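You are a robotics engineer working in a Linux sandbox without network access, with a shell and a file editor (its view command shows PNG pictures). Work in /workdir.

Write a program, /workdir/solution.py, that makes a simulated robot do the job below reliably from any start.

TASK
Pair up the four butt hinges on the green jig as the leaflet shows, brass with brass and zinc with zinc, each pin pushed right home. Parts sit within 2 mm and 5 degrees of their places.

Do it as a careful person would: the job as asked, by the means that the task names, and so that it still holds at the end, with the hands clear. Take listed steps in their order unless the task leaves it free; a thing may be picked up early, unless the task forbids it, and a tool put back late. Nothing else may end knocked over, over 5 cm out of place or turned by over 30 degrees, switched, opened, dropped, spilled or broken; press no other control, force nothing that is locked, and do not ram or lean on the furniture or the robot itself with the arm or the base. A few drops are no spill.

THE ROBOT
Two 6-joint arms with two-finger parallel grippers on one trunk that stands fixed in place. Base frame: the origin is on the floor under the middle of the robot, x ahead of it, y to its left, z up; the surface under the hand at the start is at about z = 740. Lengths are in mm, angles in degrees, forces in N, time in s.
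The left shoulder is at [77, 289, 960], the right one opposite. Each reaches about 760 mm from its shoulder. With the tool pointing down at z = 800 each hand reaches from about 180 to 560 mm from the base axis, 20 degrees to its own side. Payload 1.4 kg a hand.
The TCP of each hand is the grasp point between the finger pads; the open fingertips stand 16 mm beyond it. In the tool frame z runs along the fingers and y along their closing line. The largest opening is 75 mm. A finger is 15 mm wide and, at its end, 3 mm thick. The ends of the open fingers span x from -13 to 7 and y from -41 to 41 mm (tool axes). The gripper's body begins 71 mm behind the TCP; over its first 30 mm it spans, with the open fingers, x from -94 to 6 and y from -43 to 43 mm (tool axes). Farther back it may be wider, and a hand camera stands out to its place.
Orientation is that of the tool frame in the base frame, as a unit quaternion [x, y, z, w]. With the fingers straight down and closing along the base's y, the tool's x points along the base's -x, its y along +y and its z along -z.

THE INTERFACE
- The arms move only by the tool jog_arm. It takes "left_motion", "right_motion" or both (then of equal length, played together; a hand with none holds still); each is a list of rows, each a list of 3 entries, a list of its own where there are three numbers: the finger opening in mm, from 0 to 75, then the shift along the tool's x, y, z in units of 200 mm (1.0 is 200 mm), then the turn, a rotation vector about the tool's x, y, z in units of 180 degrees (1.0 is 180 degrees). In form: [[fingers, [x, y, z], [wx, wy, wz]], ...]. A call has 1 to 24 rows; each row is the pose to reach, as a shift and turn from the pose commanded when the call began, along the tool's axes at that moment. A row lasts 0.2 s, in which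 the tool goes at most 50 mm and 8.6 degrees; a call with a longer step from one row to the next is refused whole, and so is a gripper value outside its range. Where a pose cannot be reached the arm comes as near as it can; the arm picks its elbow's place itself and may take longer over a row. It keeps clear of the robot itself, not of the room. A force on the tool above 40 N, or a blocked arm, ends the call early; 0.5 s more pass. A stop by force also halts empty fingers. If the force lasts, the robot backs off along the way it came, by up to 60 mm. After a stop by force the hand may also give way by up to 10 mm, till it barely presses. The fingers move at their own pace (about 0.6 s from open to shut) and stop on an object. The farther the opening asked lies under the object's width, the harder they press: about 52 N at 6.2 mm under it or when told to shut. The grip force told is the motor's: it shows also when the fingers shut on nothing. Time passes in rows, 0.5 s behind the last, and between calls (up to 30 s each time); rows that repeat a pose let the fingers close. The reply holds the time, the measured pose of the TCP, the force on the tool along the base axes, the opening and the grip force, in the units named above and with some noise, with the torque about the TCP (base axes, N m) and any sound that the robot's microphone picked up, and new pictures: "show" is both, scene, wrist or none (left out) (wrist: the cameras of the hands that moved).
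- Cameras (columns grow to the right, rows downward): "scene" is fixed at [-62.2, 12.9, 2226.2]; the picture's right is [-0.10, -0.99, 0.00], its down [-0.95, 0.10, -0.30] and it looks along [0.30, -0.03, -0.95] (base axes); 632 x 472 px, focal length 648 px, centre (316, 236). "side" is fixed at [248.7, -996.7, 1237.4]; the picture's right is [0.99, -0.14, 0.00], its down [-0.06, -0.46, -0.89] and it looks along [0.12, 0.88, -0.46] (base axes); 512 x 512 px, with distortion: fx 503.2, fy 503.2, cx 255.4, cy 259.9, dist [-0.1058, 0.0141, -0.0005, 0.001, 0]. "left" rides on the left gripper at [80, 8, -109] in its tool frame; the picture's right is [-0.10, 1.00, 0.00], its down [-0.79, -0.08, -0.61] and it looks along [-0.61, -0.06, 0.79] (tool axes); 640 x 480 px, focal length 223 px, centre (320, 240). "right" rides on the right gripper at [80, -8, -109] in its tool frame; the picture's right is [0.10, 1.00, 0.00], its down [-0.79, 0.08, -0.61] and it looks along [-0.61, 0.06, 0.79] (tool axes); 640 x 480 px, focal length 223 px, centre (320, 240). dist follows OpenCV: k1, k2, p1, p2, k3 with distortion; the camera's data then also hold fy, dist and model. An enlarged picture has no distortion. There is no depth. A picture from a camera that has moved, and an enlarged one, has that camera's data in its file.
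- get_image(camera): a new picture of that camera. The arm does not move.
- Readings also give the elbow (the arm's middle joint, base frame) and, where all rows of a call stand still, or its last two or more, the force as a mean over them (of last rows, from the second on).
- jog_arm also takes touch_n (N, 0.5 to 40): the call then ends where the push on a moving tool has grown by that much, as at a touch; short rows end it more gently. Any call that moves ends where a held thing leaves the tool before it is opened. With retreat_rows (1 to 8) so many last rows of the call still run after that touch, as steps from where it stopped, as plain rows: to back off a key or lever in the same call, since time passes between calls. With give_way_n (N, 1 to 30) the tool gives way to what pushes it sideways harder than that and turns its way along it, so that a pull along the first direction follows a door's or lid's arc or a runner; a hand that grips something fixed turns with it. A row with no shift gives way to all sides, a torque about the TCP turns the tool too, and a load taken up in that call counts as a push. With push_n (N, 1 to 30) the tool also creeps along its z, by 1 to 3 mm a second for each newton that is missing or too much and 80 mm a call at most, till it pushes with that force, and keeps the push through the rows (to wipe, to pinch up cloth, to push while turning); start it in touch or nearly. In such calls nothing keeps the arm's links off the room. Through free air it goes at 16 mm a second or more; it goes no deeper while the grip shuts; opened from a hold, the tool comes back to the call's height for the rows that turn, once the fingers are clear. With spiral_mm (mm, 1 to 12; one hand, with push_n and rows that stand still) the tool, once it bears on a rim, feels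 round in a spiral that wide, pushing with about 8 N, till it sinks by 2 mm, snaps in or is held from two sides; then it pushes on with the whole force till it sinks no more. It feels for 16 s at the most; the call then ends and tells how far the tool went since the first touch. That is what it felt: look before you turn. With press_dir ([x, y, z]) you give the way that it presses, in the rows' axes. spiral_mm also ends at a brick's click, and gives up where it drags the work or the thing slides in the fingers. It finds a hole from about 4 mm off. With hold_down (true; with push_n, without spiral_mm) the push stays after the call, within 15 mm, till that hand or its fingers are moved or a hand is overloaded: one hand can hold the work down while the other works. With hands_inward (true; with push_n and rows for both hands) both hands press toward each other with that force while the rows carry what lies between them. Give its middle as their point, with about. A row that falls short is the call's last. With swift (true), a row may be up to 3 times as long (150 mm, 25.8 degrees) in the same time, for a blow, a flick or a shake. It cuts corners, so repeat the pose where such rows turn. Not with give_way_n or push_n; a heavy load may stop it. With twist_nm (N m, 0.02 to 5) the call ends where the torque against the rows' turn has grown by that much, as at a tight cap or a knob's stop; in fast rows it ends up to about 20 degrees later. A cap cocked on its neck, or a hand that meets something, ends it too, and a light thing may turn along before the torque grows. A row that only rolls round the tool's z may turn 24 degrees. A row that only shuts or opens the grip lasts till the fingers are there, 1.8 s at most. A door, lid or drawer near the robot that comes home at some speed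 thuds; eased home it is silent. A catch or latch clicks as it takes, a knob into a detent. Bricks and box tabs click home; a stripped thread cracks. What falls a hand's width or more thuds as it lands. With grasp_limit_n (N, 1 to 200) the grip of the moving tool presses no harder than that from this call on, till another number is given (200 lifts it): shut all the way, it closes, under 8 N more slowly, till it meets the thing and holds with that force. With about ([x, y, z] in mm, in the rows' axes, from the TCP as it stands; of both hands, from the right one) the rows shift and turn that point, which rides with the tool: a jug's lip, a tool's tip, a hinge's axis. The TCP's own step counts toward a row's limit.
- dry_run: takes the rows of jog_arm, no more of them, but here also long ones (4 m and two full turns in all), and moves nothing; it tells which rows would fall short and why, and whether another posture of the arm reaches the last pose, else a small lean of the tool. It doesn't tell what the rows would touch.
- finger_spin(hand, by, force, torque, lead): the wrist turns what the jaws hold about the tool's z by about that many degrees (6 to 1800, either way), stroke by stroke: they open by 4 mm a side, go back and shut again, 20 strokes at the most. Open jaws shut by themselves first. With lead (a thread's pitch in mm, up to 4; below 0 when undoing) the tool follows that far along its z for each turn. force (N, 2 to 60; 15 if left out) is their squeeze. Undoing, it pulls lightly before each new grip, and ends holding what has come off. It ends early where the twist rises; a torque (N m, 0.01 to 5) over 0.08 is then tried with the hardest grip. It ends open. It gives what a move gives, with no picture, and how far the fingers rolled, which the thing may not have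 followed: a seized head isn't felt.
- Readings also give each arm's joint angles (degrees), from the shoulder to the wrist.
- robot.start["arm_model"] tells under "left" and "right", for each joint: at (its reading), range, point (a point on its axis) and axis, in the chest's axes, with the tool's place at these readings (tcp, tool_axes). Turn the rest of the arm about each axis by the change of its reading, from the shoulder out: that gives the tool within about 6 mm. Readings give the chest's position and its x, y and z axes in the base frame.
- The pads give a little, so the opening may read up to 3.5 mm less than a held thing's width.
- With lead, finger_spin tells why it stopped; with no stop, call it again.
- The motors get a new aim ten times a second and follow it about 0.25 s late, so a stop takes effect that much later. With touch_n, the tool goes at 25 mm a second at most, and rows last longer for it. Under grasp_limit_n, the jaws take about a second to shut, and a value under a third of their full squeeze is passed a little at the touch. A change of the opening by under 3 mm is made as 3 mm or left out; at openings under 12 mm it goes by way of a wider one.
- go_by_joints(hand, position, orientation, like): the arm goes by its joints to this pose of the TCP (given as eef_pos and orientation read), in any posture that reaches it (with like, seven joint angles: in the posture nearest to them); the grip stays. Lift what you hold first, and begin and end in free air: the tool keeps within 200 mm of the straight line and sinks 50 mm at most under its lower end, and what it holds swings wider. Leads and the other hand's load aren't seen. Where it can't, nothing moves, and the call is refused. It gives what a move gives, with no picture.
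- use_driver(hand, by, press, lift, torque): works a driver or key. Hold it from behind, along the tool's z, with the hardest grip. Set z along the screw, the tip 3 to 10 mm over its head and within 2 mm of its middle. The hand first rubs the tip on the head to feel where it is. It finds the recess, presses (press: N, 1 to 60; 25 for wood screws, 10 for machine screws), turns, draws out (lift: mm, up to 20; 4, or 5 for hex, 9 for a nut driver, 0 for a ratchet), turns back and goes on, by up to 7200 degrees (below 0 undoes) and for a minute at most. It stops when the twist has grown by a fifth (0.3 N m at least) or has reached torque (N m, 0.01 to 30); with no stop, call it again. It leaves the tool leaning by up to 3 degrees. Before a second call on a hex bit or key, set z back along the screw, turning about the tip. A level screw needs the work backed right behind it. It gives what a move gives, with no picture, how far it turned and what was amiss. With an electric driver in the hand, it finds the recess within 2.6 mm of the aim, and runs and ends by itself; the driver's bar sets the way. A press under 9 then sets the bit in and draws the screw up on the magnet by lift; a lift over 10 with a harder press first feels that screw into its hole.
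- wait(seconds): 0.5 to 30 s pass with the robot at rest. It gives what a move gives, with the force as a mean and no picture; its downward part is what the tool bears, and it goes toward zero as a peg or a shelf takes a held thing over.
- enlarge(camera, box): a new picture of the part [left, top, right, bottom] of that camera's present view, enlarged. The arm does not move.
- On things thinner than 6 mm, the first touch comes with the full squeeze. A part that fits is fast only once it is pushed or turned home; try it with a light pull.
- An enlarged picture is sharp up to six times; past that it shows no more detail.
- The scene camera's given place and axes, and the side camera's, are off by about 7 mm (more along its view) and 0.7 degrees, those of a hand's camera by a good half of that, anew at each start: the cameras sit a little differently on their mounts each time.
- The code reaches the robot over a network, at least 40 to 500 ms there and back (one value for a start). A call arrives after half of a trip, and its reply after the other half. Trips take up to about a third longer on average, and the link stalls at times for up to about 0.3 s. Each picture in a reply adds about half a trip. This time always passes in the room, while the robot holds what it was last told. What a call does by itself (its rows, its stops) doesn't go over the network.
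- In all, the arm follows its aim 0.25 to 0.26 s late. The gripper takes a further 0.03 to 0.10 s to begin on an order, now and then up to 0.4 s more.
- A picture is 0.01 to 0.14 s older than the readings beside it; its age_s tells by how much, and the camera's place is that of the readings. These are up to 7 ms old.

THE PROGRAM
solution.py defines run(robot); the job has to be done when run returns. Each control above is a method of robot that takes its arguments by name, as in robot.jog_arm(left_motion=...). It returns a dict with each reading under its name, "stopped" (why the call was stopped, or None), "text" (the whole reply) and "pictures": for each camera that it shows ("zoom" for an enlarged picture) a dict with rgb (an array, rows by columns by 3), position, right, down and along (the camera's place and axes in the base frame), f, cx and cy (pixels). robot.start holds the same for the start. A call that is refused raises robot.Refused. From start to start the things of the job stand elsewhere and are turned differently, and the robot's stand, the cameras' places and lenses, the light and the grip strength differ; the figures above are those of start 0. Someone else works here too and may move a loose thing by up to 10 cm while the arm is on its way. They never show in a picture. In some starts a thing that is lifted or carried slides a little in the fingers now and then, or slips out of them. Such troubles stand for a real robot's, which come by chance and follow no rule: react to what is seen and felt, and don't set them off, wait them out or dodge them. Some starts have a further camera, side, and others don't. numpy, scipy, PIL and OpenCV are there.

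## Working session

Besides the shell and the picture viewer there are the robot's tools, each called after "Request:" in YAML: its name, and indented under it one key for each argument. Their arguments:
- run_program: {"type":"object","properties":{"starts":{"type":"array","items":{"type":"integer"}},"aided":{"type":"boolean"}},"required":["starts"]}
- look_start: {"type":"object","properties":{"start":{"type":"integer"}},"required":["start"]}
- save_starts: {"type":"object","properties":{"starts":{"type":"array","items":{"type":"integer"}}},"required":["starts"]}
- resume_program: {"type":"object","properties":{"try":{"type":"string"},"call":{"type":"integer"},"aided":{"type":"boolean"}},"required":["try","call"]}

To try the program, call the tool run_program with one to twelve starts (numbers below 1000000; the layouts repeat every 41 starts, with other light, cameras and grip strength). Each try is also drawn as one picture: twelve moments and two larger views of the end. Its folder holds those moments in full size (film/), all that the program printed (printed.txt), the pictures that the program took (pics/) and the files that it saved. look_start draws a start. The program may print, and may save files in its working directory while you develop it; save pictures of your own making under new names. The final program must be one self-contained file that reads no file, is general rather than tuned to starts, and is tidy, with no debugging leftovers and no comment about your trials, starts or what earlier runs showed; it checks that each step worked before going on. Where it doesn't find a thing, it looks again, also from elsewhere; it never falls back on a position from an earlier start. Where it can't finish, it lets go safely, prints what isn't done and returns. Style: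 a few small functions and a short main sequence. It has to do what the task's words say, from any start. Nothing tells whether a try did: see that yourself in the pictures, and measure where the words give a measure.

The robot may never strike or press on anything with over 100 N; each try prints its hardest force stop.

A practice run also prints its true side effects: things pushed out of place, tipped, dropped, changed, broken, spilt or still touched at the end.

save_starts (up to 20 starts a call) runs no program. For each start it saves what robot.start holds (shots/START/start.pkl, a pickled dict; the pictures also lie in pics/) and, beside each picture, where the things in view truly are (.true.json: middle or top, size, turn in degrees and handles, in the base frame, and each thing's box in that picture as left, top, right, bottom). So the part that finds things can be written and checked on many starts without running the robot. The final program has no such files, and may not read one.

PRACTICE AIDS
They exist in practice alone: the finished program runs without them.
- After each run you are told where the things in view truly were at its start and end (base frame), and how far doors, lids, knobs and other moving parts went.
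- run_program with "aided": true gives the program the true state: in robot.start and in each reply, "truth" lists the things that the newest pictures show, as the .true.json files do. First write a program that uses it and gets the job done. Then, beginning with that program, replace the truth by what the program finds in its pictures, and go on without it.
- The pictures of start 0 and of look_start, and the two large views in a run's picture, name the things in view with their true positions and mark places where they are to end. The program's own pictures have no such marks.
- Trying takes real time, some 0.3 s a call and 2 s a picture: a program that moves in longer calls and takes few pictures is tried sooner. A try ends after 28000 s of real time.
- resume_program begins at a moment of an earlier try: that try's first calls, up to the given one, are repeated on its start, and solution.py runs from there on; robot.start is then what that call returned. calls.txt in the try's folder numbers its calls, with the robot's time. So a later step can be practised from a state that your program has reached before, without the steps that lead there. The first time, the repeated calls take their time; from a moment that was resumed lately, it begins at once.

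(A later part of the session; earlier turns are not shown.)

View /workdir/m.png

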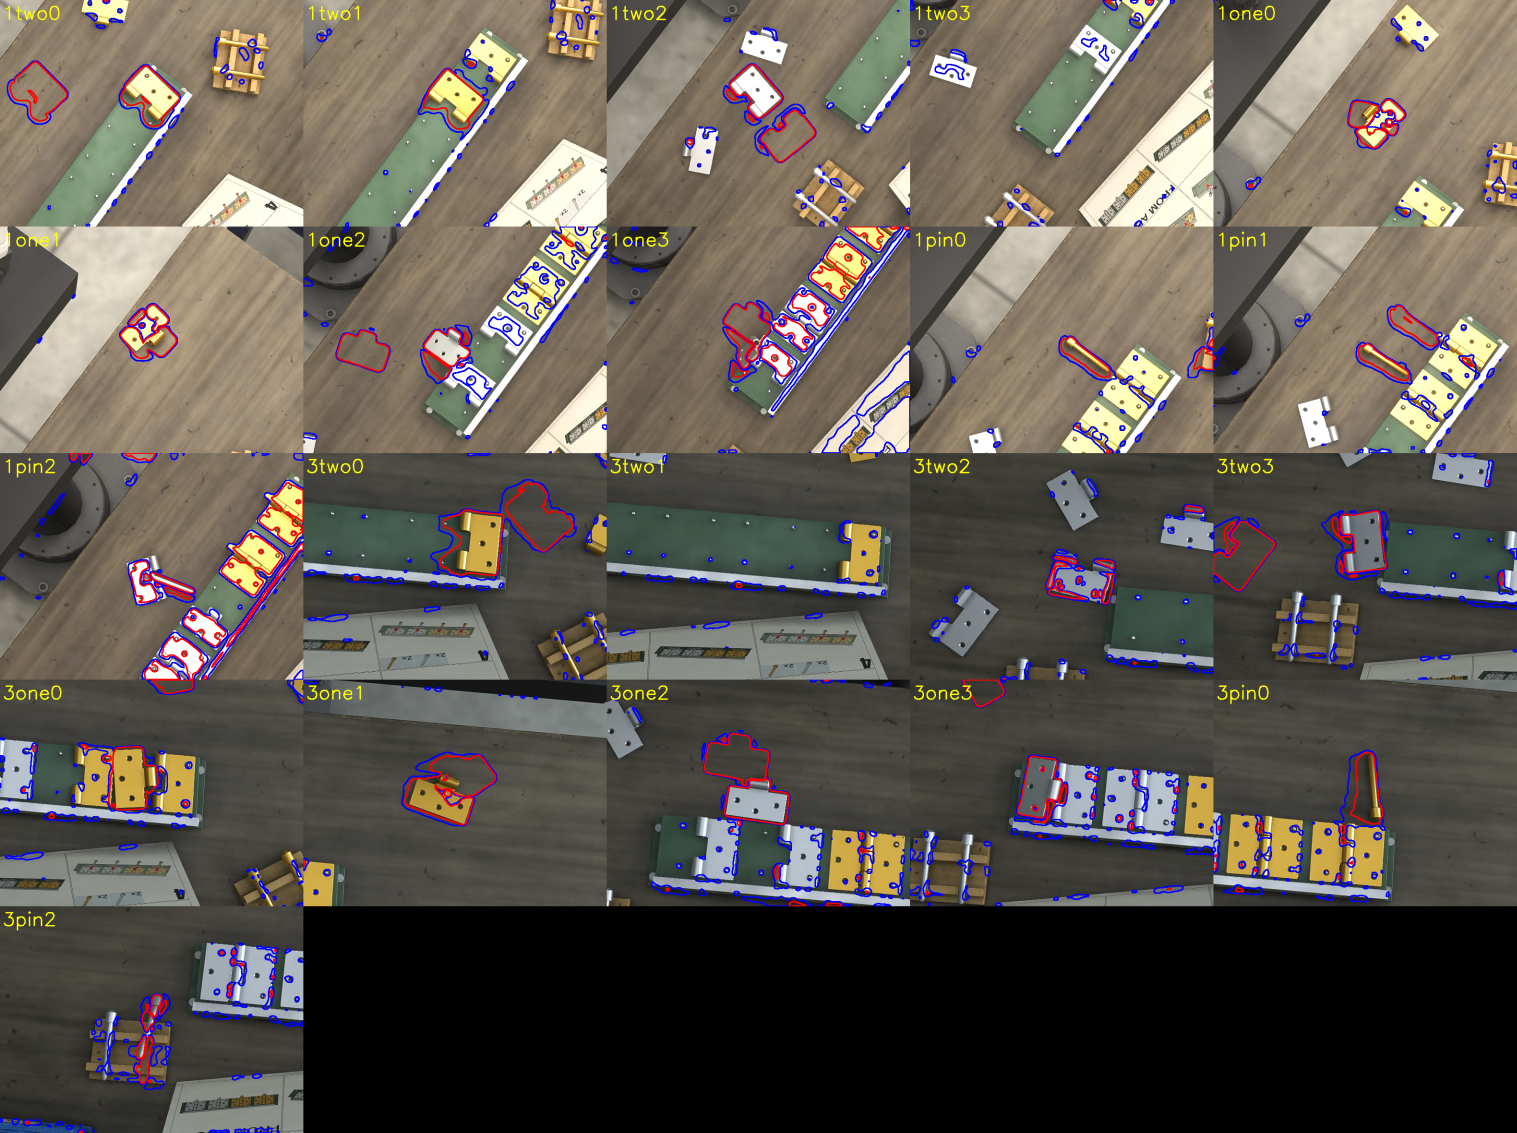

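```bash
cd /workdir && wc -l parts/*.py && cat parts/a_geometry.py parts/b_vision.py
```

```text
  230 parts/a_geometry.py
  166 parts/b_vision.py
  168 parts/c_arm.py
  161 parts/d_bench.py
  279 parts/e_job.py
 1004 total
"""Pair four butt hinges on the jig: two-knuckle leaves, one-knuckle leaves, then pins.

The parts are found in the scene camera's picture. Near them, models of their edges are fitted to
the hand camera's pictures, and the hand is steered by what it sees, not by the arm's readings.

Lengths are in mm, angles in degrees, and a pose is a 4x4 matrix. A leaf's frame, like the jig's,
has x along the hinge's axis (away from the robot) and its origin under the middle of that axis.
A pin's frame has x toward its tip and its origin on the axis, at the head's shoulder.
"""
from collections import namedtuple
from itertools import product

import cv2
import numpy as np
from numpy.linalg import inv, norm
from scipy.spatial import ConvexHull
from scipy.spatial.transform import Rotation

TABLE = 740.0            # height of the bench
JIG_HEIGHT = 30.0
STATION_PITCH = 106.4
PEG_HEIGHT = 5.6
HALF_LENGTH = 38.0       # of a leaf
PLATE = 2.8              # thickness of a leaf
KNUCKLE = 7.2            # radius of a knuckle, and height of the hinge's axis
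PIN_LENGTH = 75.0        # from the shoulder to the tip
PIN_HEAD = 15.6
REST_HEIGHT = 26.0       # of a pin's axis on its rest
FINGERTIP = 16.0         # how far the fingers stand beyond the TCP
HOLES = {"two": [(26, 36.1), (-26, 36.1), (0, 25.1)], "one": [(26, -25.1), (-26, -25.1), (0, -36.1)]}
KNUCKLES = {"two": [(13.0, 38.0), (-38.0, -13.0)], "one": [(-12.5, 12.5)]}


class Trouble(Exception):
    """A step did not work."""


# ---------------------------------------------------------------- poses

def frame(x=0.0, y=0.0, z=0.0, yaw=0.0, pitch=0.0, roll=0.0):
    return rigid(Rotation.from_euler("ZYX", [yaw, pitch, roll], degrees=True).as_matrix(), (x, y, z))


def rigid(rotation, position):
    pose = np.eye(4)
    pose[:3, :3], pose[:3, 3] = rotation, position
    return pose


def spin(vector):
    """The rotation matrix of a rotation vector in radians."""
    return Rotation.from_rotvec(vector).as_matrix()


def turn_of(pose):
    return Rotation.from_matrix(pose[..., :3, :3]).as_rotvec(degrees=True)


def yaw_of(pose):
    return np.degrees(np.arctan2(pose[1, 0], pose[0, 0]))


def apply(pose, points):
    return np.asarray(points, float) @ pose[:3, :3].T + pose[:3, 3]


def offset(a, b):
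    """How far one pose lies from another: mm along, and degrees about, its axes."""
    return np.abs(np.r_[(inv(a) @ b)[:3, 3], turn_of(inv(a) @ b)])


def apart(a, b):
    """The distance between two poses, seen from above."""
    return norm(a[:2, 3] - b[:2, 3])


# ---------------------------------------------------------------- shapes

def line(a, b, step=2.0, face=(0, 0, 0)):
    """Edge samples: rows of point, tangent and the normal of a face that has to be in view."""
    a, b = np.array(a, float), np.array(b, float)
    count = max(2, int(norm(b - a) / step))
    points = a + (np.arange(count)[:, None] + 0.5) / count * (b - a)
    return np.hstack([points, np.tile(np.r_[(b - a) / norm(b - a), face], (count, 1))])


def loop(corners, face=(0, 0, 0)):
    return np.vstack([line(a, b, 3.0, face) for a, b in zip(corners, np.roll(corners, 1, 0))])


def ring(centre, radius, axis, count, face=(0, 0)):
    """Edge samples of a circle about a frame's axis; face has an axial and a radial part."""
    along, u, v = np.roll(np.eye(3), -axis, 0)
    angle = np.arange(count)[:, None] * 2 * np.pi / count
    out = np.cos(angle) * u + np.sin(angle) * v
    return np.hstack([centre + radius * out, np.cross(along, out), face[0] * along + face[1] * out])


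def hull(points):
    """A convex solid, as its planes."""
    return np.unique(ConvexHull(points).equations.round(4), axis=0)


def block(*spans):
    return hull(list(product(*spans)))


def barrel(x0, x1, z, radius):
    return hull(np.vstack([ring((x, 0, z), radius, 0, 16)[:, :3] for x in (x0, x1)]))


class Shape:
    """Sharp edges, cylinders (whose outline depends on the view) and solids that hide them."""

    def __init__(self, edges=(), rods=(), solids=()):
        self.edges, self.rods, self.solids = np.vstack([np.zeros((0, 9)), *edges]), list(rods), list(solids)

    def __add__(self, other):
        return Shape([self.edges, other.edges], self.rods + other.rods, self.solids + other.solids)

    def at(self, pose):
        edges = (self.edges.reshape(-1, 3) @ pose[:3, :3].T).reshape(-1, 9)
        edges[:, :3] += pose[:3, 3]
        rods = [(apply(pose, a), apply(pose, b), radius) for a, b, radius in self.rods]
        return Shape([edges], rods, [planes @ inv(pose) for planes in self.solids])

    def contains(self, points, margin=0.0):
        inside = [(points @ p[:, :3].T + p[:, 3] < margin).all(-1) for p in self.solids]
        return np.any([np.zeros(points.shape[:-1], bool)] + inside, 0)

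    def hides(self, points, eye, margin):
        hidden = np.zeros(len(points), bool)
        for planes in self.solids:
            near, far = (p @ planes[:, :3].T + planes[:, 3] - margin for p in (eye, points))
            cut = near / np.where(near == far, 1e-9, near - far)
            enter = np.where(near > 0, np.where(far < 0, cut, 2), 0).max(1)
            hidden |= enter < np.where((near <= 0) & (far > 0), cut, 1).min(1)
        return hidden

    def outline(self, eye):
        """The edge samples that can be seen from the eye."""
        edges = [self.edges]
        for a, b, radius in self.rods:
            along = np.subtract(b, a) / norm(np.subtract(b, a))
            toward = eye - a - along * (along @ (eye - a))
            cos = min(radius / norm(toward), 1.0)
            for sin in (np.sqrt(1 - cos ** 2), -np.sqrt(1 - cos ** 2)):
                side = radius / norm(toward) * (cos * toward + sin * np.cross(along, toward))
                edges.append(line(a + side, b + side))
        edges = np.vstack(edges)
        edges = edges[((eye - edges[:, :3]) * edges[:, 6:]).sum(1) >= 0]
        return edges[~self.hides(edges[:, :3], eye, -0.3)]


def leaf_shape(kind):
    side = 1 if kind == "two" else -1
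    inner, outer, top, end = 8.5 * side, 46.1 * side, PLATE - 0.6, HALF_LENGTH
    edges = [line((1 - end, outer, top), (end - 1, outer, top))]
    edges += [line((x, inner + side, top), (x, outer - side, top)) for x in (-end, end)]
    for x0, x1 in KNUCKLES["one" if kind == "two" else "two"]:
        edges.append(line((x0 + 1, inner, top), (x1 - 1, inner, top)))
    for x, y in HOLES[kind]:
        edges += [ring((x, y, PLATE), 4.0, 2, 20), ring((x, y, PLATE - 1.45), 2.7, 2, 16, (0.7, -0.72))]
    rods, solids = [], [block((-end, end), (inner, outer), (0, PLATE - 1.3))]
    for x0, x1 in KNUCKLES[kind]:
        rods.append(((x0 + 1, 0, KNUCKLE), (x1 - 1, 0, KNUCKLE), KNUCKLE + 0.1))
        solids.append(barrel(x0 + 0.7, x1 - 0.7, KNUCKLE, KNUCKLE))
        for x, out in ((x0, -1), (x1, 1)):
            edges += [ring((x - 0.7 * out, 0, KNUCKLE), KNUCKLE + 0.1, 0, 24, (0, 1)),
                      ring((x, 0, KNUCKLE), KNUCKLE - 0.6, 0, 24, (out, 0)),
                      ring((x - 0.9 * out, 0, KNUCKLE), 4.3, 0, 24, (out, -0.5))]
    return Shape(edges, rods, solids)


def pin_shape():
    edges = [ring((-PIN_HEAD, 0, 0), 4.0, 0, 20), ring((-12.5, 0, 0), 7.0, 0, 32),
             ring((0, 0, 0), 7.0, 0, 32), ring((PIN_LENGTH - 0.4, 0, 0), 2.3, 0, 16, (1, 1))]
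    rods = [((-12.5, 0, 0), (0, 0, 0), 7.0), ((1, 0, 0), (70, 0, 0), 4.0)]
    return Shape(edges, rods, [barrel(-PIN_HEAD, 0, 0, 4), barrel(-12.5, 0, 0, 7), barrel(0, 70, 0, 4)])


def station(number):
    """A hinge's place in the jig's frame, counted from the left."""
    return frame(y=(1.5 - number) * STATION_PITCH)


def jig_shape():
    front, fence, back, top, end = -38.0, 42.4, 53.9, 13.2, 212.7
    edges = [line((x, -end, z), (x, end, z), 4) for x, z in ((front, 0), (fence, top), (back, top))]
    for y in (-end, end):
        edges += [line((front, y, 0), (fence, y, 0)), line((fence, y, top), (back, y, top))]
    rods = []
    for middle in (station(number)[1, 3] for number in range(4)):
        label = [(front, middle + y, z) for y, z in ((-30.4, -4), (30.4, -4), (30.4, -22), (-30.4, -22))]
        edges.append(loop(label, (-1, 0, 0)))
        for x, y in np.add(HOLES["two"][:2] + HOLES["one"][:2], (0, middle)):
            edges += [ring((x, y, 3.9), 2.6, 2, 20, (0.7, 0.7)), ring((x, y, PEG_HEIGHT), 1.07, 2, 8),
                      ring((x, y, 0), 2.6, 2, 16, (0, 1))]
            rods.append(((x, y, 0), (x, y, 3.9), 2.6))
    solids = [block((front, back), (-end, end), (-JIG_HEIGHT, 0)), block((fence, back), (-end, end), (0, top))]
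    return Shape(edges, rods, solids)


def rest_shape():
    """The wooden rest with two pins on it; its origin is on the bench."""
    edges, solids = [], []
    for x0, x1, top in ((-40, 40, 6), (-23, -13, REST_HEIGHT), (19, 29, REST_HEIGHT)):
        edges.append(loop([(x0, -50, top), (x1, -50, top), (x1, 50, top), (x0, 50, top)]))
        solids.append(block((x0, x1), (-50, 50), (0, top)))
    return sum((pin_shape().at(frame(-35.2, y, REST_HEIGHT)) for y in (25, -25)), Shape(edges, (), solids))


def finger_shape(gap):
    """Both fingers and the gripper's body, in the tool's frame."""
    edges, solids = [], [block((-94, 6), (-30, 30), (-110, -61))]
    for side in (1, -1):
        def at(x, thickness, z):
            return x, side * (gap / 2 + thickness), z
        edges += [line(at(6, 2.8, 15), at(6, 7.4, -10.9), 1.5), line(at(6, 7.4, -10.9), at(6, 12.1, -22), 1.5),
                  line(at(6, 0.4, 16), at(6, 1.6, 16), 0.3), line(at(4, 0, 16), at(-4, 0, 16), 1),
                  line(at(-9.2, 0, 14), at(-27.3, 0.7, -8), 1.5)]
        neck = [at(-27, 0.7, -9), at(6, 1, -11), at(6, 7.4, -11)]
        solids += [hull(neck + [at(6, 3.5, -68), at(-75, 3, -68), at(-75, 3, -60), at(6, 25, -68), at(6, 25, -52)]),
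                   hull(neck + [at(x, thickness, 16) for x in (6, -7) for thickness in (0, 2.7)])]
    return Shape(edges, (), solids)


SHAPES = {"two": leaf_shape("two"), "one": leaf_shape("one"), "pin": pin_shape(), "rest": rest_shape()}
JIG = jig_shape()
NOTHING = Shape()


# ---------------------------------------------------------------- seeing

LOOSE = (10, 10, 10, 5, 5, 5)        # how far a fit may stray from its guess: mm along, degrees about x, y, z
LEVEL = (10, 10, 20, 0.1, 0.1, 5)
FLAT = (10, 10, 0.1, 0.1, 0.1, 5)
TILTED = (10, 10, 0.1, 10, 10, 5)
SHIFTED = (10, 10, 10, 0.3, 0.3, 0.3)
AXIAL = (10, 0.2, 0.2, 0.1, 0.1, 0.1)


def camera_pose(picture):
    axes = np.array([picture["right"], picture["down"], picture["along"]]).T
    return rigid(Rotation.from_matrix(axes).as_matrix(), picture["position"])


def lens_of(picture):
    f = picture["f"]
    return np.array([[f, 0, picture["cx"] - 0.5], [0, f, picture["cy"] - 0.5], [0, 0, 1]])


def project(lens, points):
    return points[:, :2] / np.maximum(points[:, 2:], 1) * lens[0, 0] + lens[:2, 2]


def slopes(image):
    return cv2.Sobel(image, -1, 1, 0) / 8, cv2.Sobel(image, -1, 0, 1) / 8


class View:
    """A picture, with the pose of its camera and what is known to stand in the way."""

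    def __init__(self, picture, pose, screen=NOTHING):
        self.rgb, self.lens, self.pose, self.screen = picture["rgb"], lens_of(picture), pose, screen
        self.image = cv2.GaussianBlur(16 * np.sqrt(self.rgb.astype(np.float32) + 10), (0, 0), 0.9)
        self.slopes = slopes(self.image)

    def pixels(self, pose, points):
        return project(self.lens, apply(inv(self.pose) @ pose, points))

    def visible(self, shape, pose, screen):
        """The shape's edge samples that this picture should show."""
        edges = shape.outline((inv(pose) @ self.pose)[:3, 3])
        pixels = self.pixels(pose, edges[:, :3])
        edges = edges[((pixels > 2) & (pixels < np.array(self.rgb.shape[1::-1]) - 3)).all(1)]
        return edges[~(self.screen + screen).hides(apply(pose, edges[:, :3]), self.pose[:3, 3], 0.8)]

    def nearest_edges(self, pose, edges, reach):
        """For each sample: the picture's edge within reach (pixels), its normal and its weight."""
        pixels = self.pixels(pose, edges[:, :3])
        along = self.pixels(pose, edges[:, :3] + 0.1 * edges[:, 3:6]) - pixels
        along /= norm(along, axis=1, keepdims=True) + 1e-9
        normal = along[:, ::-1] * (-1, 1)
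        steps = np.arange(-reach, reach + 0.01, 0.5)
        grid = (pixels[:, None] + steps[:, None] * normal[:, None]).astype(np.float32)
        slope = np.stack([cv2.remap(s, grid, None, cv2.INTER_CUBIC) for s in self.slopes], -1)
        across, lengthwise = (norm(np.einsum("nsck,nk->nsc", slope, d), axis=2) for d in (normal, along))
        before, here, after = across[:, :-2], across[:, 1:-1], across[:, 2:]
        peak = (here >= before) & (here > after) & (here > 2 * lengthwise[:, 1:-1]) & (here > 1.5)
        strength = peak * here / (here + 5)
        best = np.arange(len(edges)), (strength * np.exp(-2 * (steps[1:-1] / reach) ** 2)).argmax(1)
        fine = 0.25 * (before - after)[best] / np.minimum((before - 2 * here + after)[best], -1e-6)
        offset = steps[1:-1][best[1]] + np.clip(fine, -0.5, 0.5)
        return pixels + offset[:, None] * normal, normal, strength[best]

    def fit(self, shape, guess, stray=LOOSE, screen=NOTHING, reaches=(4, 3, 2, 1.5, 1, 0.8, 0.8)):
        """The pose that lays the shape on the picture's edges, and the share of its edges found."""
        pose, stiffness = guess, np.r_[np.ones(3), np.full(3, 57.3)] / stray
        for reach in reaches:
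            edges = self.visible(shape, pose, screen)
            if len(edges) < 20:
                return guess, 0.0
            points = edges[:, :3]
            scale = self.lens[0, 0] / np.median(apply(inv(self.pose) @ pose, points)[:, 2])
            reach = max(reach * scale, 2.5)
            found, normal, strength = self.nearest_edges(pose, edges, reach)
            for _ in range(4):
                seen = inv(self.pose) @ pose
                near = apply(seen, points)
                miss = ((project(self.lens, near) - found) * normal).sum(1)
                pull = np.c_[normal, -(normal * near[:, :2]).sum(1) / near[:, 2]]
                pull = (pull * self.lens[0, 0] / near[:, 2:]) @ seen[:3, :3]
                slope = np.c_[pull, np.cross(points, pull)]
                weighted = slope.T * strength / ((reach / 4) ** 2 + miss ** 2) / 4
                moved = inv(guess) @ pose
                drift = np.r_[moved[:3, 3], np.radians(turn_of(moved))]
                step = -np.linalg.solve(weighted @ slope + np.diag(stiffness ** 2),
                                        weighted @ miss + stiffness ** 2 * drift)
                pose = pose @ rigid(spin(step[3:]), step[:3])
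        return pose, float(np.mean((strength > 0) * np.exp(-(miss / 1.2) ** 2)))

    def best(self, shape, starts, stray=LOOSE, screen=NOTHING):
        return max((self.fit(shape, start, stray, screen) for start in starts), key=lambda fit: fit[1])

    def directions(self, plane, half, cell):
        """The picture's edge directions (as doubled angles) on a square of a frame's x-y plane."""
        to_plane = np.array([[cell / 2, 0, -half], [0, cell / 2, -half], [0, 0, 0], [0, 0, 1]])
        size = 2 * int(2 * half / cell) + 1
        flat = cv2.warpPerspective(self.image, self.lens @ (inv(self.pose) @ plane)[:3] @ to_plane, (size, size),
                                   flags=cv2.INTER_LINEAR | cv2.WARP_INVERSE_MAP, borderMode=cv2.BORDER_REPLICATE)
        dx, dy = slopes(cv2.pyrDown(flat))
        field = np.dstack([(dx * dx - dy * dy).sum(2), (2 * dx * dy).sum(2)])
        return cv2.GaussianBlur(field / ((dx * dx + dy * dy).sum(2)[..., None] + 16), (0, 0), 0.8)

    def search(self, shape, guess, span, yaws, count, screen=NOTHING, cell=1.0):
        """The likeliest poses of a shape, shifted by up to span and turned in its own x-y plane."""
        eye = (inv(guess) @ self.pose)[:3, 3]
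        shadows = []
        for yaw in yaws:
            turned = shape.at(frame(yaw=yaw))
            edges = turned.outline(eye) if span > 60 else self.visible(turned, guess, screen)
            ends = np.stack([edges[:, :3], edges[:, :3] + 0.1 * edges[:, 3:6]])
            ends = (eye + (ends - eye) * eye[2] / (eye[2] - ends[..., 2:]))[..., :2]
            shadows.append((ends[0] / cell, 2 * np.arctan2(*(ends[1] - ends[0]).T[::-1]) + np.pi))
        size = int(max(np.abs(points).max(initial=0) for points, _ in shadows)) + 2
        shifts = int(span / cell)
        field = self.directions(guess, (shifts + size) * cell, cell)
        scores = []
        for points, angle in shadows:
            template = np.zeros((2 * size + 1, 2 * size + 1, 2), np.float32)
            np.add.at(template, tuple(np.rint(points + size).astype(int).T[::-1]), np.c_[np.cos(angle), np.sin(angle)])
            scores.append(cv2.matchTemplate(field, template, cv2.TM_CCORR) / max(len(points), 20))
        best, which, poses = np.max(scores, 0), np.argmax(scores, 0), []
        for _ in range(count):
            row, column = np.unravel_index(best.argmax(), best.shape)
            poses.append(guess @ frame((column - shifts) * cell, (row - shifts) * cell, yaw=yaws[which[row, column]]))
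            cv2.circle(best, (int(column), int(row)), int(max(3, span / 30) / cell), -1, -1)
        return poses

    def find(self, shape, guess, span=0, yaws=(0,), stray=LOOSE, screen=NOTHING):
        """The best fit near a guess, and its score."""
        pose, score = self.fit(shape, guess, stray, screen)
        if score > 0.64 and shape is not SHAPES["pin"]:
            return pose, score
        if span:
            pose, _ = self.best(shape, [pose] + self.search(shape, guess, span, yaws, 3, screen), stray, screen)
        sight = (inv(pose) @ self.pose)[:3, 3]
        nudges = [(0, 0, 0), (3, 0, 0), (-3, 0, 0), (0, 3, 0), (0, -3, 0)]
        nudges += [depth * sight / norm(sight) for depth in (-6, 6) if stray[2] > 1]
        return self.best(shape, [pose @ frame(*nudge) for nudge in nudges], stray, screen)

    def metal(self, shape, pose):
        """Tell brass from zinc by the colour of a part's round faces, where they do not glare."""
        skin = np.vstack([ring(middle, radius, 0, 16, (0, 1))
                          for a, b, radius in shape.rods for middle in np.linspace(a, b, 8)[1:-1]])
        sight = (inv(pose) @ self.pose)[:3, 3] - skin[:, :3]
        spots = self.pixels(pose, skin[(sight * skin[:, 6:]).sum(1) > 0.7 * norm(sight, axis=1), :3])
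        red, _, blue = cv2.remap(self.rgb, spots.astype(np.float32)[None], None, cv2.INTER_LINEAR)[0].T + 1.0
        return "brass" if np.median(((red - blue) / (red + blue))[red <= np.median(red)]) > 0.17 else "zinc"


def enlarged(robot, camera, pose, points):
    """An enlarged picture round some points, from a camera that stands at this pose."""
    whole = robot.start["pictures"][camera]
    size = np.array(whole["rgb"].shape[1::-1], float)
    pixels = np.clip(project(lens_of(whole), apply(inv(pose), points)), 0, size)
    half = size / 2 * np.clip((np.ptp(pixels, axis=0) / size).max(), 1 / 6, 0.99)
    centre = np.clip((pixels.min(0) + pixels.max(0)) / 2, half, size - half)
    box = [int(round(value)) for value in (*(centre - half), *(centre + half))]
    return robot.enlarge(camera=camera, box=box)["pictures"]["zoom"]


def patch(pose, dx, dy):
    """The corners of a rectangle round a pose."""
    return apply(pose, list(product((-dx, dx), (-dy, dy), (0,))))
```

```bash
cd /workdir && cat parts/c_arm.py parts/d_bench.py
```

```text
# ---------------------------------------------------------------- moving

JOINTS = [0, 1, 3, 4, 5, 6]                                   # the readings that belong to real joints
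STIFFNESS = np.array([80, 80, 80, 15, 10, 10]) * 1000.0       # N mm per radian
FRICTION = np.radians([0.33, 0.9, 0.5, 0.35, 0.45, 0.5])      # how far each joint's aim leads before it slips
MARGIN = np.radians([[5, -5], [8, -5], [24, -8], [5, -8], [15, -15], [8, -8]])
DOWN = frame(pitch=180)                                       # fingers down, closing along y


def between(a, b):
    """The poses that lead from a to b, in steps that are short enough for a row."""
    shift, turn = (inv(a) @ b)[:3, 3], np.radians(turn_of(inv(a) @ b))
    count = int(max(norm(shift) / 45, np.degrees(norm(turn)) / 8)) + 1
    return [a @ rigid(spin(share * turn), share * shift) for share in np.arange(1, count + 1) / count]


class Arm:
    """One arm. Its poses are the readings, corrected by the errors that its camera has seen."""

    def __init__(self, robot, side):
        self.robot, self.side, self.sign = robot, side, 1 if side == "left" else -1
        model, chest = robot.start["arm_model"][side], np.array(robot.start["chest position"])
        self.zero, self.limits = (np.radians(model[key])[JOINTS] for key in ("at", "range"))
        self.axes, self.pivots = np.array(model["axis"])[JOINTS], np.array(model["point"])[JOINTS] + chest
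        self.axes /= norm(self.axes, axis=1, keepdims=True)
        self.tool = rigid(Rotation.from_matrix(np.array(model["tool_axes"]).T).as_matrix(), model["tcp"] + chest)
        self.twist = np.zeros(3)        # how far the wrist's joints truly stand from their readings
        self.opening = 75.0
        self.read(robot.start)
        self.mount = inv(self.pose) @ camera_pose(robot.start["pictures"][side])
        self.aim, self.lead = self.joints, np.zeros(6)

    def forward(self, joints):
        """The tool's poses and Jacobians for rows of joint angles."""
        joints = np.atleast_2d(joints)
        pose, axes, pivots = np.tile(np.eye(4), (len(joints), 1, 1)), [], []
        for axis, pivot, angle in zip(self.axes, self.pivots, (joints - self.zero).T):
            axes.append(pose[:, :3, :3] @ axis)
            pivots.append(pose[:, :3, :3] @ pivot + pose[:, :3, 3])
            step = np.tile(np.eye(4), (len(joints), 1, 1))
            step[:, :3, :3] = spin(angle[:, None] * axis)
            step[:, :3, 3] = pivot - step[:, :3, :3] @ pivot
            pose = pose @ step
        pose = pose @ self.tool
        return pose, np.concatenate([np.cross(axes, pose[:, :3, 3] - pivots), axes], 2).transpose(1, 2, 0)

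    def corrected(self, poses, jacobians):
        poses = poses.copy()
        poses[:, :3, :3] = spin(jacobians[:, 3:, 3:] @ self.twist) @ poses[:, :3, :3]
        return poses

    def solve(self, goals, correct=True):
        """Joint angles for some poses, and which of the poses are within easy reach."""
        goals = np.reshape(goals, (-1, 4, 4))
        joints = np.tile(np.radians([0, 40, 85, 50, 90, 0]), (len(goals), 1))
        for _ in range(18):
            poses, jacobians = self.forward(joints)
            poses = self.corrected(poses, jacobians) if correct else poses
            turn = turn_of(goals[:, :3, :3] @ poses[:, :3, :3].transpose(0, 2, 1))
            miss = np.c_[goals[:, :3, 3] - poses[:, :3, 3], np.radians(turn)]
            step = np.linalg.solve(jacobians + 1e-6 * np.eye(6), miss[..., None])[..., 0]
            joints += step / np.maximum(1, np.abs(step).max(1, keepdims=True) / 0.5)
            joints[:, :5] = np.clip(joints[:, :5], *self.limits[:5].T)
            joints[:, 5] = (joints[:, 5] + np.pi) % (2 * np.pi) - np.pi
        low, high = (self.limits + MARGIN).T
        return joints, (norm(miss, axis=1) < 0.1) & ((joints > low) & (joints < high)).all(1)

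    def read(self, reply):
        self.reply = reply
        read = rigid(Rotation.from_quat(reply[self.side + "_orientation"]).as_matrix(), reply[self.side + "_eef_pos"])
        self.gap = reply[self.side + "_finger_gap"]
        self.joints = self.solve(read, correct=False)[0][0]
        self.pose = self.corrected(read[None], self.forward(self.joints)[1])[0]

    def true_up(self, turn):
        """Take in that the hand truly stands turned by this much; return the change of its pose."""
        before = self.pose
        self.twist += np.linalg.solve(self.forward(self.joints)[1][0, 3:, 3:], turn)
        self.read(self.reply)
        return self.pose @ inv(before)

    def play(self, aims, straighten=0.0):
        """Send the motors' aim through rows of joint angles; False if the arm was stopped."""
        path, goals = [self.forward(self.aim + self.lead)[0][0]], self.forward(aims)[0]
        goals[:, :3, 3] += straighten
        for goal in goals:
            path += between(path[-1], goal)
        for first in range(0, len(path) - 1, 24):
            steps = inv(path[first]) @ path[first + 1:first + 25]
            rows = [[self.opening, list(step[:3, 3] / 200), list(turn_of(step) / 180)] for step in steps]
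            self.read(self.robot.jog_arm(**{self.side + "_motion": rows}))
            if self.reply["stopped"]:
                self.aim, self.lead = self.joints, np.zeros(6)
                return False
        return True

    def skirt(self, points, ends):
        """Bend a path so that it comes no nearer to the shoulder than its ends are."""
        out, room = (points - self.pivots[0]) * (1, 1, 0), min(330, *norm((ends - self.pivots[0])[:, :2], axis=1))
        return points + out * np.maximum(0, room / norm(out, axis=1, keepdims=True) - 1)

    def move(self, goal, speed=40.0, force=(0, 0, 0)):
        """Go straight to a pose, at up to speed mm a row, and bear on what is there with a force."""
        end = self.solve(goal)[0][0]
        end = end + self.forward(end)[1][0, :3].T @ force / STIFFNESS
        lead = np.where(np.abs(end - self.aim) > FRICTION, np.sign(end - self.aim) * FRICTION, self.lead)
        ends = self.forward([self.aim, end])[0][:, :3, 3]
        count = int(max(norm(ends[1] - ends[0]) / speed, np.degrees(norm(end - self.aim)) / 5)) + 1
        share = np.arange(1, count + 1)[:, None] / count
        aims = self.aim + share * (end - self.aim)
        straighten = self.skirt(ends[0] + share * (ends[1] - ends[0]), ends) - self.forward(aims)[0][:, :3, 3]
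        if self.play(aims + lead, straighten):
            self.aim, self.lead = end, lead

    def approach(self, goal, way):
        """Come to a pose with each joint moving as it will when the tool goes on along a way.

        Friction then acts the same each time, so that a miss, once seen, can be taken out.
        """
        end = self.solve(goal)[0][0]
        rate = np.linalg.solve(self.forward(end)[1][0], np.r_[way, 0, 0, 0])
        lead = np.sign(rate + 0.0003) * FRICTION
        left = np.r_[1, np.linspace(1, 0, 8) ** 2][:, None]
        aims = end + lead - left * (2.5 * lead + np.sign(lead) * np.radians(0.9) + 5 * rate)
        if self.play(np.vstack([(self.aim + self.lead + aims[0]) / 2, aims])):
            self.aim, self.lead = self.joints, lead

    def rise(self, height, speed=15.0):
        self.move(frame(z=max(0.0, height - self.pose[2, 3])) @ self.pose, speed)

    def reach(self, goal, speed):
        """Move through free air, and make sure that the hand gets there."""
        for _ in range(2):
            self.move(goal, speed)
            if self.reply["stopped"]:
                raise Trouble(self.reply["stopped"])
            if norm((self.pose - goal)[:3, 3]) < 25:
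                return
            log("   STOP short", inv(goal) @ self.pose, self.reply["text"][:300])
            self.aim = self.joints
        raise Trouble("the hand does not get there")

    def travel(self, goal):
        """Go to a pose over the top of the things on the bench."""
        height = max(goal[2, 3], TABLE + 80)
        if self.pose[2, 3] < height - 15:
            self.rise(height)
        self.reach(frame(z=height - goal[2, 3]) @ goal, 30.0)
        if height > goal[2, 3]:
            self.reach(goal, 15.0)

    def grip(self, opening):
        self.opening = float(opening)
        self.play([self.aim + self.lead] * 3)

    def holds(self):
        return self.opening == 0 and 2 < self.gap < 18

    def park(self):
        self.aim = self.joints
        self.rise(TABLE + 130, 30)
        self.move(frame(150, 560 * self.sign, TABLE + 200, yaw=65 * self.sign) @ DOWN)

    def look(self, points):
        camera = self.pose @ self.mount
        return View(enlarged(self.robot, self.side, camera, points), camera, finger_shape(self.gap).at(self.pose))


# ---------------------------------------------------------------- the bench

MIDDLE = {"two": frame(y=19.5), "one": frame(y=-19.5), "pin": frame(30), "rest": frame()}
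HOME = {"two": frame(), "one": frame(), "pin": frame(-HALF_LENGTH, 0, KNUCKLE)}       # in a station's frame
TRUNK = Shape(solids=[block((-200, 172), (-440, 440), (TABLE, 870))])
Part = namedtuple("Part", "kind pose score")


class Bench:
    """What is known of the work: the jig, the parts that sit on it, and the loose ones."""

    def __init__(self, robot):
        self.robot, self.camera = robot, camera_pose(robot.start["pictures"]["scene"])
        self.fitted, self.loose = set(), []
        guess = frame(490, 0, TABLE + JIG_HEIGHT)
        view = self.look(guess, 200, 400)
        starts = view.search(JIG, guess, 170, np.arange(-10, 11), 4, cell=2.0)
        self.jig, score = max((view.find(JIG, start, stray=LEVEL) for start in starts), key=lambda fit: fit[1])
        if score < 0.3:
            raise Trouble("the jig is not in sight")

    def look(self, pose, dx, dy):
        return View(enlarged(self.robot, "scene", self.camera, patch(pose, dx, dy)), self.camera)

    def work(self):
        """The jig with the parts on it, in its own frame."""
        return sum((SHAPES[kind].at(station(number) @ HOME[kind]) for kind, number in self.fitted), JIG)

    def survey(self, sign):
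        """Find the leaves and the rest on one side of the bench."""
        area = frame(self.jig[0, 3], self.jig[1, 3] + 270 * sign, TABLE)
        view = self.look(area, 290, 330)
        found = [part for kind in ("two", "one", "rest") for part in hunt(view, kind, area, 330)]
        self.loose = distinct(part for part in found if part.score > (0.35 if part.kind == "rest" else 0.5)
                              and self.is_off_jig(centre(part), 0))
        return view

    def is_off_jig(self, spot, room):
        x, y = apply(inv(self.jig), spot[:3, 3])[:2]
        return abs(x - 8) > 46 + room or abs(y) > 225 + room

    def is_free(self, spot):
        """Is there room to lay a leaf down here?"""
        return spot[0, 3] > 285 and self.is_off_jig(spot, 48) and all(
            apart(spot, centre(part)) > 92 + 20 * (part.kind == "rest") for part in self.loose)

    def strays(self, view, kind, spot):
        """Parts that have fallen near a spot, on the bench or on the jig."""
        homes = [self.jig @ station(number) @ HOME[kind] @ MIDDLE[kind] for done, number in self.fitted if done == kind]
        found = []
        for level in (0, JIG_HEIGHT + 4):
            plane = frame(*spot[:2, 3], TABLE + level + 6 * (kind == "pin"))
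            parts = hunt(view, kind, plane, 110, range(0, 360, 4), 1.5, TILTED)
            found += [part for part in parts if self.is_off_jig(centre(part), 0) == (level == 0)]
        return [part for part in found if all(norm(offset(home, centre(part))[[0, 1, 5]]) > 12 for home in homes)]

    def obstacles(self, part):
        others = [SHAPES[other.kind].at(other.pose) for other in self.loose if apart(centre(other), centre(part)) > 50]
        return sum(others, self.work().at(self.jig))


def centre(part):
    return part.pose @ MIDDLE[part.kind]


def hunt(view, kind, plane, span, yaws=range(0, 360, 6), cell=2.0, stray=FLAT):
    """What may be parts of one kind that lie on a plane."""
    starts = view.search(SHAPES[kind], plane, span, yaws, 6, cell=cell)
    return [Part(kind, *view.find(SHAPES[kind], start, stray=stray)) for start in starts]


def distinct(parts):
    """Of the parts that would lie in the same place, the one that fits best."""
    kept = []
    for part in sorted(parts, key=lambda part: -part.score):
        room = {"pin": 20, "rest": 60}.get(part.kind, 40)
        if all(apart(centre(part), centre(other)) > max(room, 60 * (other.kind == "rest")) for other in kept):
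            kept.append(part)
    return kept


def calibrate(arm, bench):
    """Over the jig, learn where the hand's camera sits and how the hand truly stands."""
    spot = station(1.5 - 1.5 * arm.sign)
    arm.opening = 60.0
    arm.travel(bench.jig @ spot @ frame(-25, 0, 60, pitch=-20) @ DOWN)
    view = arm.look(apply(arm.pose, list(product((-30, 10), (-48, 48), (-25, 20)))))
    view.screen = NOTHING
    starts = [arm.pose @ frame(*shift) for shift in product((-10, -5, 0, 5, 10), (-7, 0, 7), (-8, 0, 8))]
    fingers, score = view.best(finger_shape(arm.gap), starts, SHIFTED)
    log("fingers", inv(arm.pose) @ fingers, score, view=view, items=[(finger_shape(arm.gap), fingers)])
    if score > 0.35:
        arm.mount = inv(fingers) @ arm.pose @ arm.mount
    view = arm.look(patch(bench.jig @ spot @ frame(y=-30 * arm.sign), 70, 120))
    guesses = [frame(z=dz) @ bench.jig for dz in (-12, 0, 12)]
    seen, score = max((view.find(JIG, guess, 45, range(-6, 7, 2)) for guess in guesses), key=lambda fit: fit[1])
    log("jig", seen, score, view=view, items=[(JIG, seen)])
    if score < 0.4:
        raise Trouble(f"the {arm.side} hand does not see the jig")
    arm.jig = arm.true_up(np.radians(turn_of(bench.jig @ inv(seen)))) @ seen
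    arm.park()


# ---------------------------------------------------------------- planning a grasp

OPEN = 28.0                 # the fingers' opening round a knuckle or a pin's head
HAND = np.array([(x, side * y, z) for side in (1, -1) for x, y, z in (
    (6, 17, 16), (-7, 17, 16), (6, 20, 3), (-17, 18, 3), (6, 22, -10), (-27, 20, -10), (6, 30, -28), (-45, 24, -28),
    (6, 40, -45), (-62, 30, -45), (12, 48, -62), (-94, 48, -62), (75, 20, -100), (105, 20, -115))])


def grasps(kind):
    """Ways to hold a part, as the tool's poses in its frame, and how awkward each is."""
    poses, costs = [], []
    spots = {"two": (24, -25), "one": (0,), "pin": (0,)}[kind]
    for spot, flip, tilt, roll in product(spots, (0, 180), range(-10, 45, 5), (0, 6, -6, 12, -12)):
        depth = 5.5 if kind == "pin" else KNUCKLE - PLATE - 8.5 * abs(np.sin(np.radians(roll)))
        inset = (depth - 6 * np.sin(np.radians(abs(tilt)))) / np.cos(np.radians(tilt))
        axis = frame(tilt / 6 - 12) if kind == "pin" else frame(spot, 0, KNUCKLE)
        poses.append(axis @ frame(roll=roll) @ frame(yaw=flip, pitch=-tilt) @ DOWN @ frame(z=inset - FINGERTIP))
        costs.append(((tilt - 15) / 12) ** 2 + (roll / 5) ** 2 + (spot * (flip - 90) > 0))
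    return np.array(poses), np.array(costs)


def strain(arm, tools, obstacles=NOTHING):
    """How hard it is to come down to each of the tool's poses; infinite where it can't be done."""
    joints, low = arm.solve(tools)
    high = arm.solve(frame(z=45) @ tools)[1]
    points = np.einsum("nij,kj->nki", tools[:, :3, :3], HAND) + tools[:, None, :3, 3]
    stretch = (np.maximum(0, 58 - np.degrees(joints[:, 2])) / 13) ** 2
    touches = obstacles.contains(points, 2.0).sum(1) + obstacles.contains(points, -2.0).sum(1)
    return np.where(low & high & ~TRUNK.contains(points, 3.0).any(1), stretch + 20 * touches, np.inf)


def plan(arm, bench, part, home):
    """The best grasp on a part, and where to lay it: at its home (None), or first down on the bench."""
    holds, costs = grasps(part.kind)
    obstacles = bench.obstacles(part)
    taking, fitting = costs + strain(arm, part.pose @ holds, obstacles), strain(arm, home @ holds)
    direct = taking + fitting
    best = (direct.min(), holds[direct.argmin()], None)
    if part.kind != "pin" and best[0] > 5 + (costs + fitting).min():
        first, second = np.argsort(taking)[:12], np.argsort(costs + fitting)[:12]
        spots = [frame(*centre(part)[:2, 3], TABLE)] + [
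            frame(bench.jig[0, 3] + x, bench.jig[1, 3] + y * arm.sign, TABLE)
            for x in (-100, -140, -180, -50, 0) for y in range(80, 460, 40)]
        spots = [spot for spot in spots if bench.is_free(spot)]
        for spot in sorted(spots, key=lambda spot: apart(spot, centre(part)))[:14]:
            lays = np.array([spot @ frame(yaw=yaw) @ inv(MIDDLE[part.kind]) for yaw in range(0, 360, 20)])
            tools = (lays[:, None] @ holds[np.r_[first, second]]).reshape(-1, 4, 4)
            both = strain(arm, tools, obstacles).reshape(len(lays), 2, -1) + (taking[first], (costs + fitting)[second])
            total = both.min(2).sum(1) + 3 + apart(spot, centre(part)) / 100
            total += [(yaw_of(lay) / 120) ** 2 for lay in lays]
            if total.min() < best[0]:
                best = (total.min(), holds[first[both[total.argmin(), 0].argmin()]], lays[total.argmin()])
    if not np.isfinite(best[0]):
        raise Trouble("there is no way to grasp it")
    log("plan", best)
    return best[1:]
```

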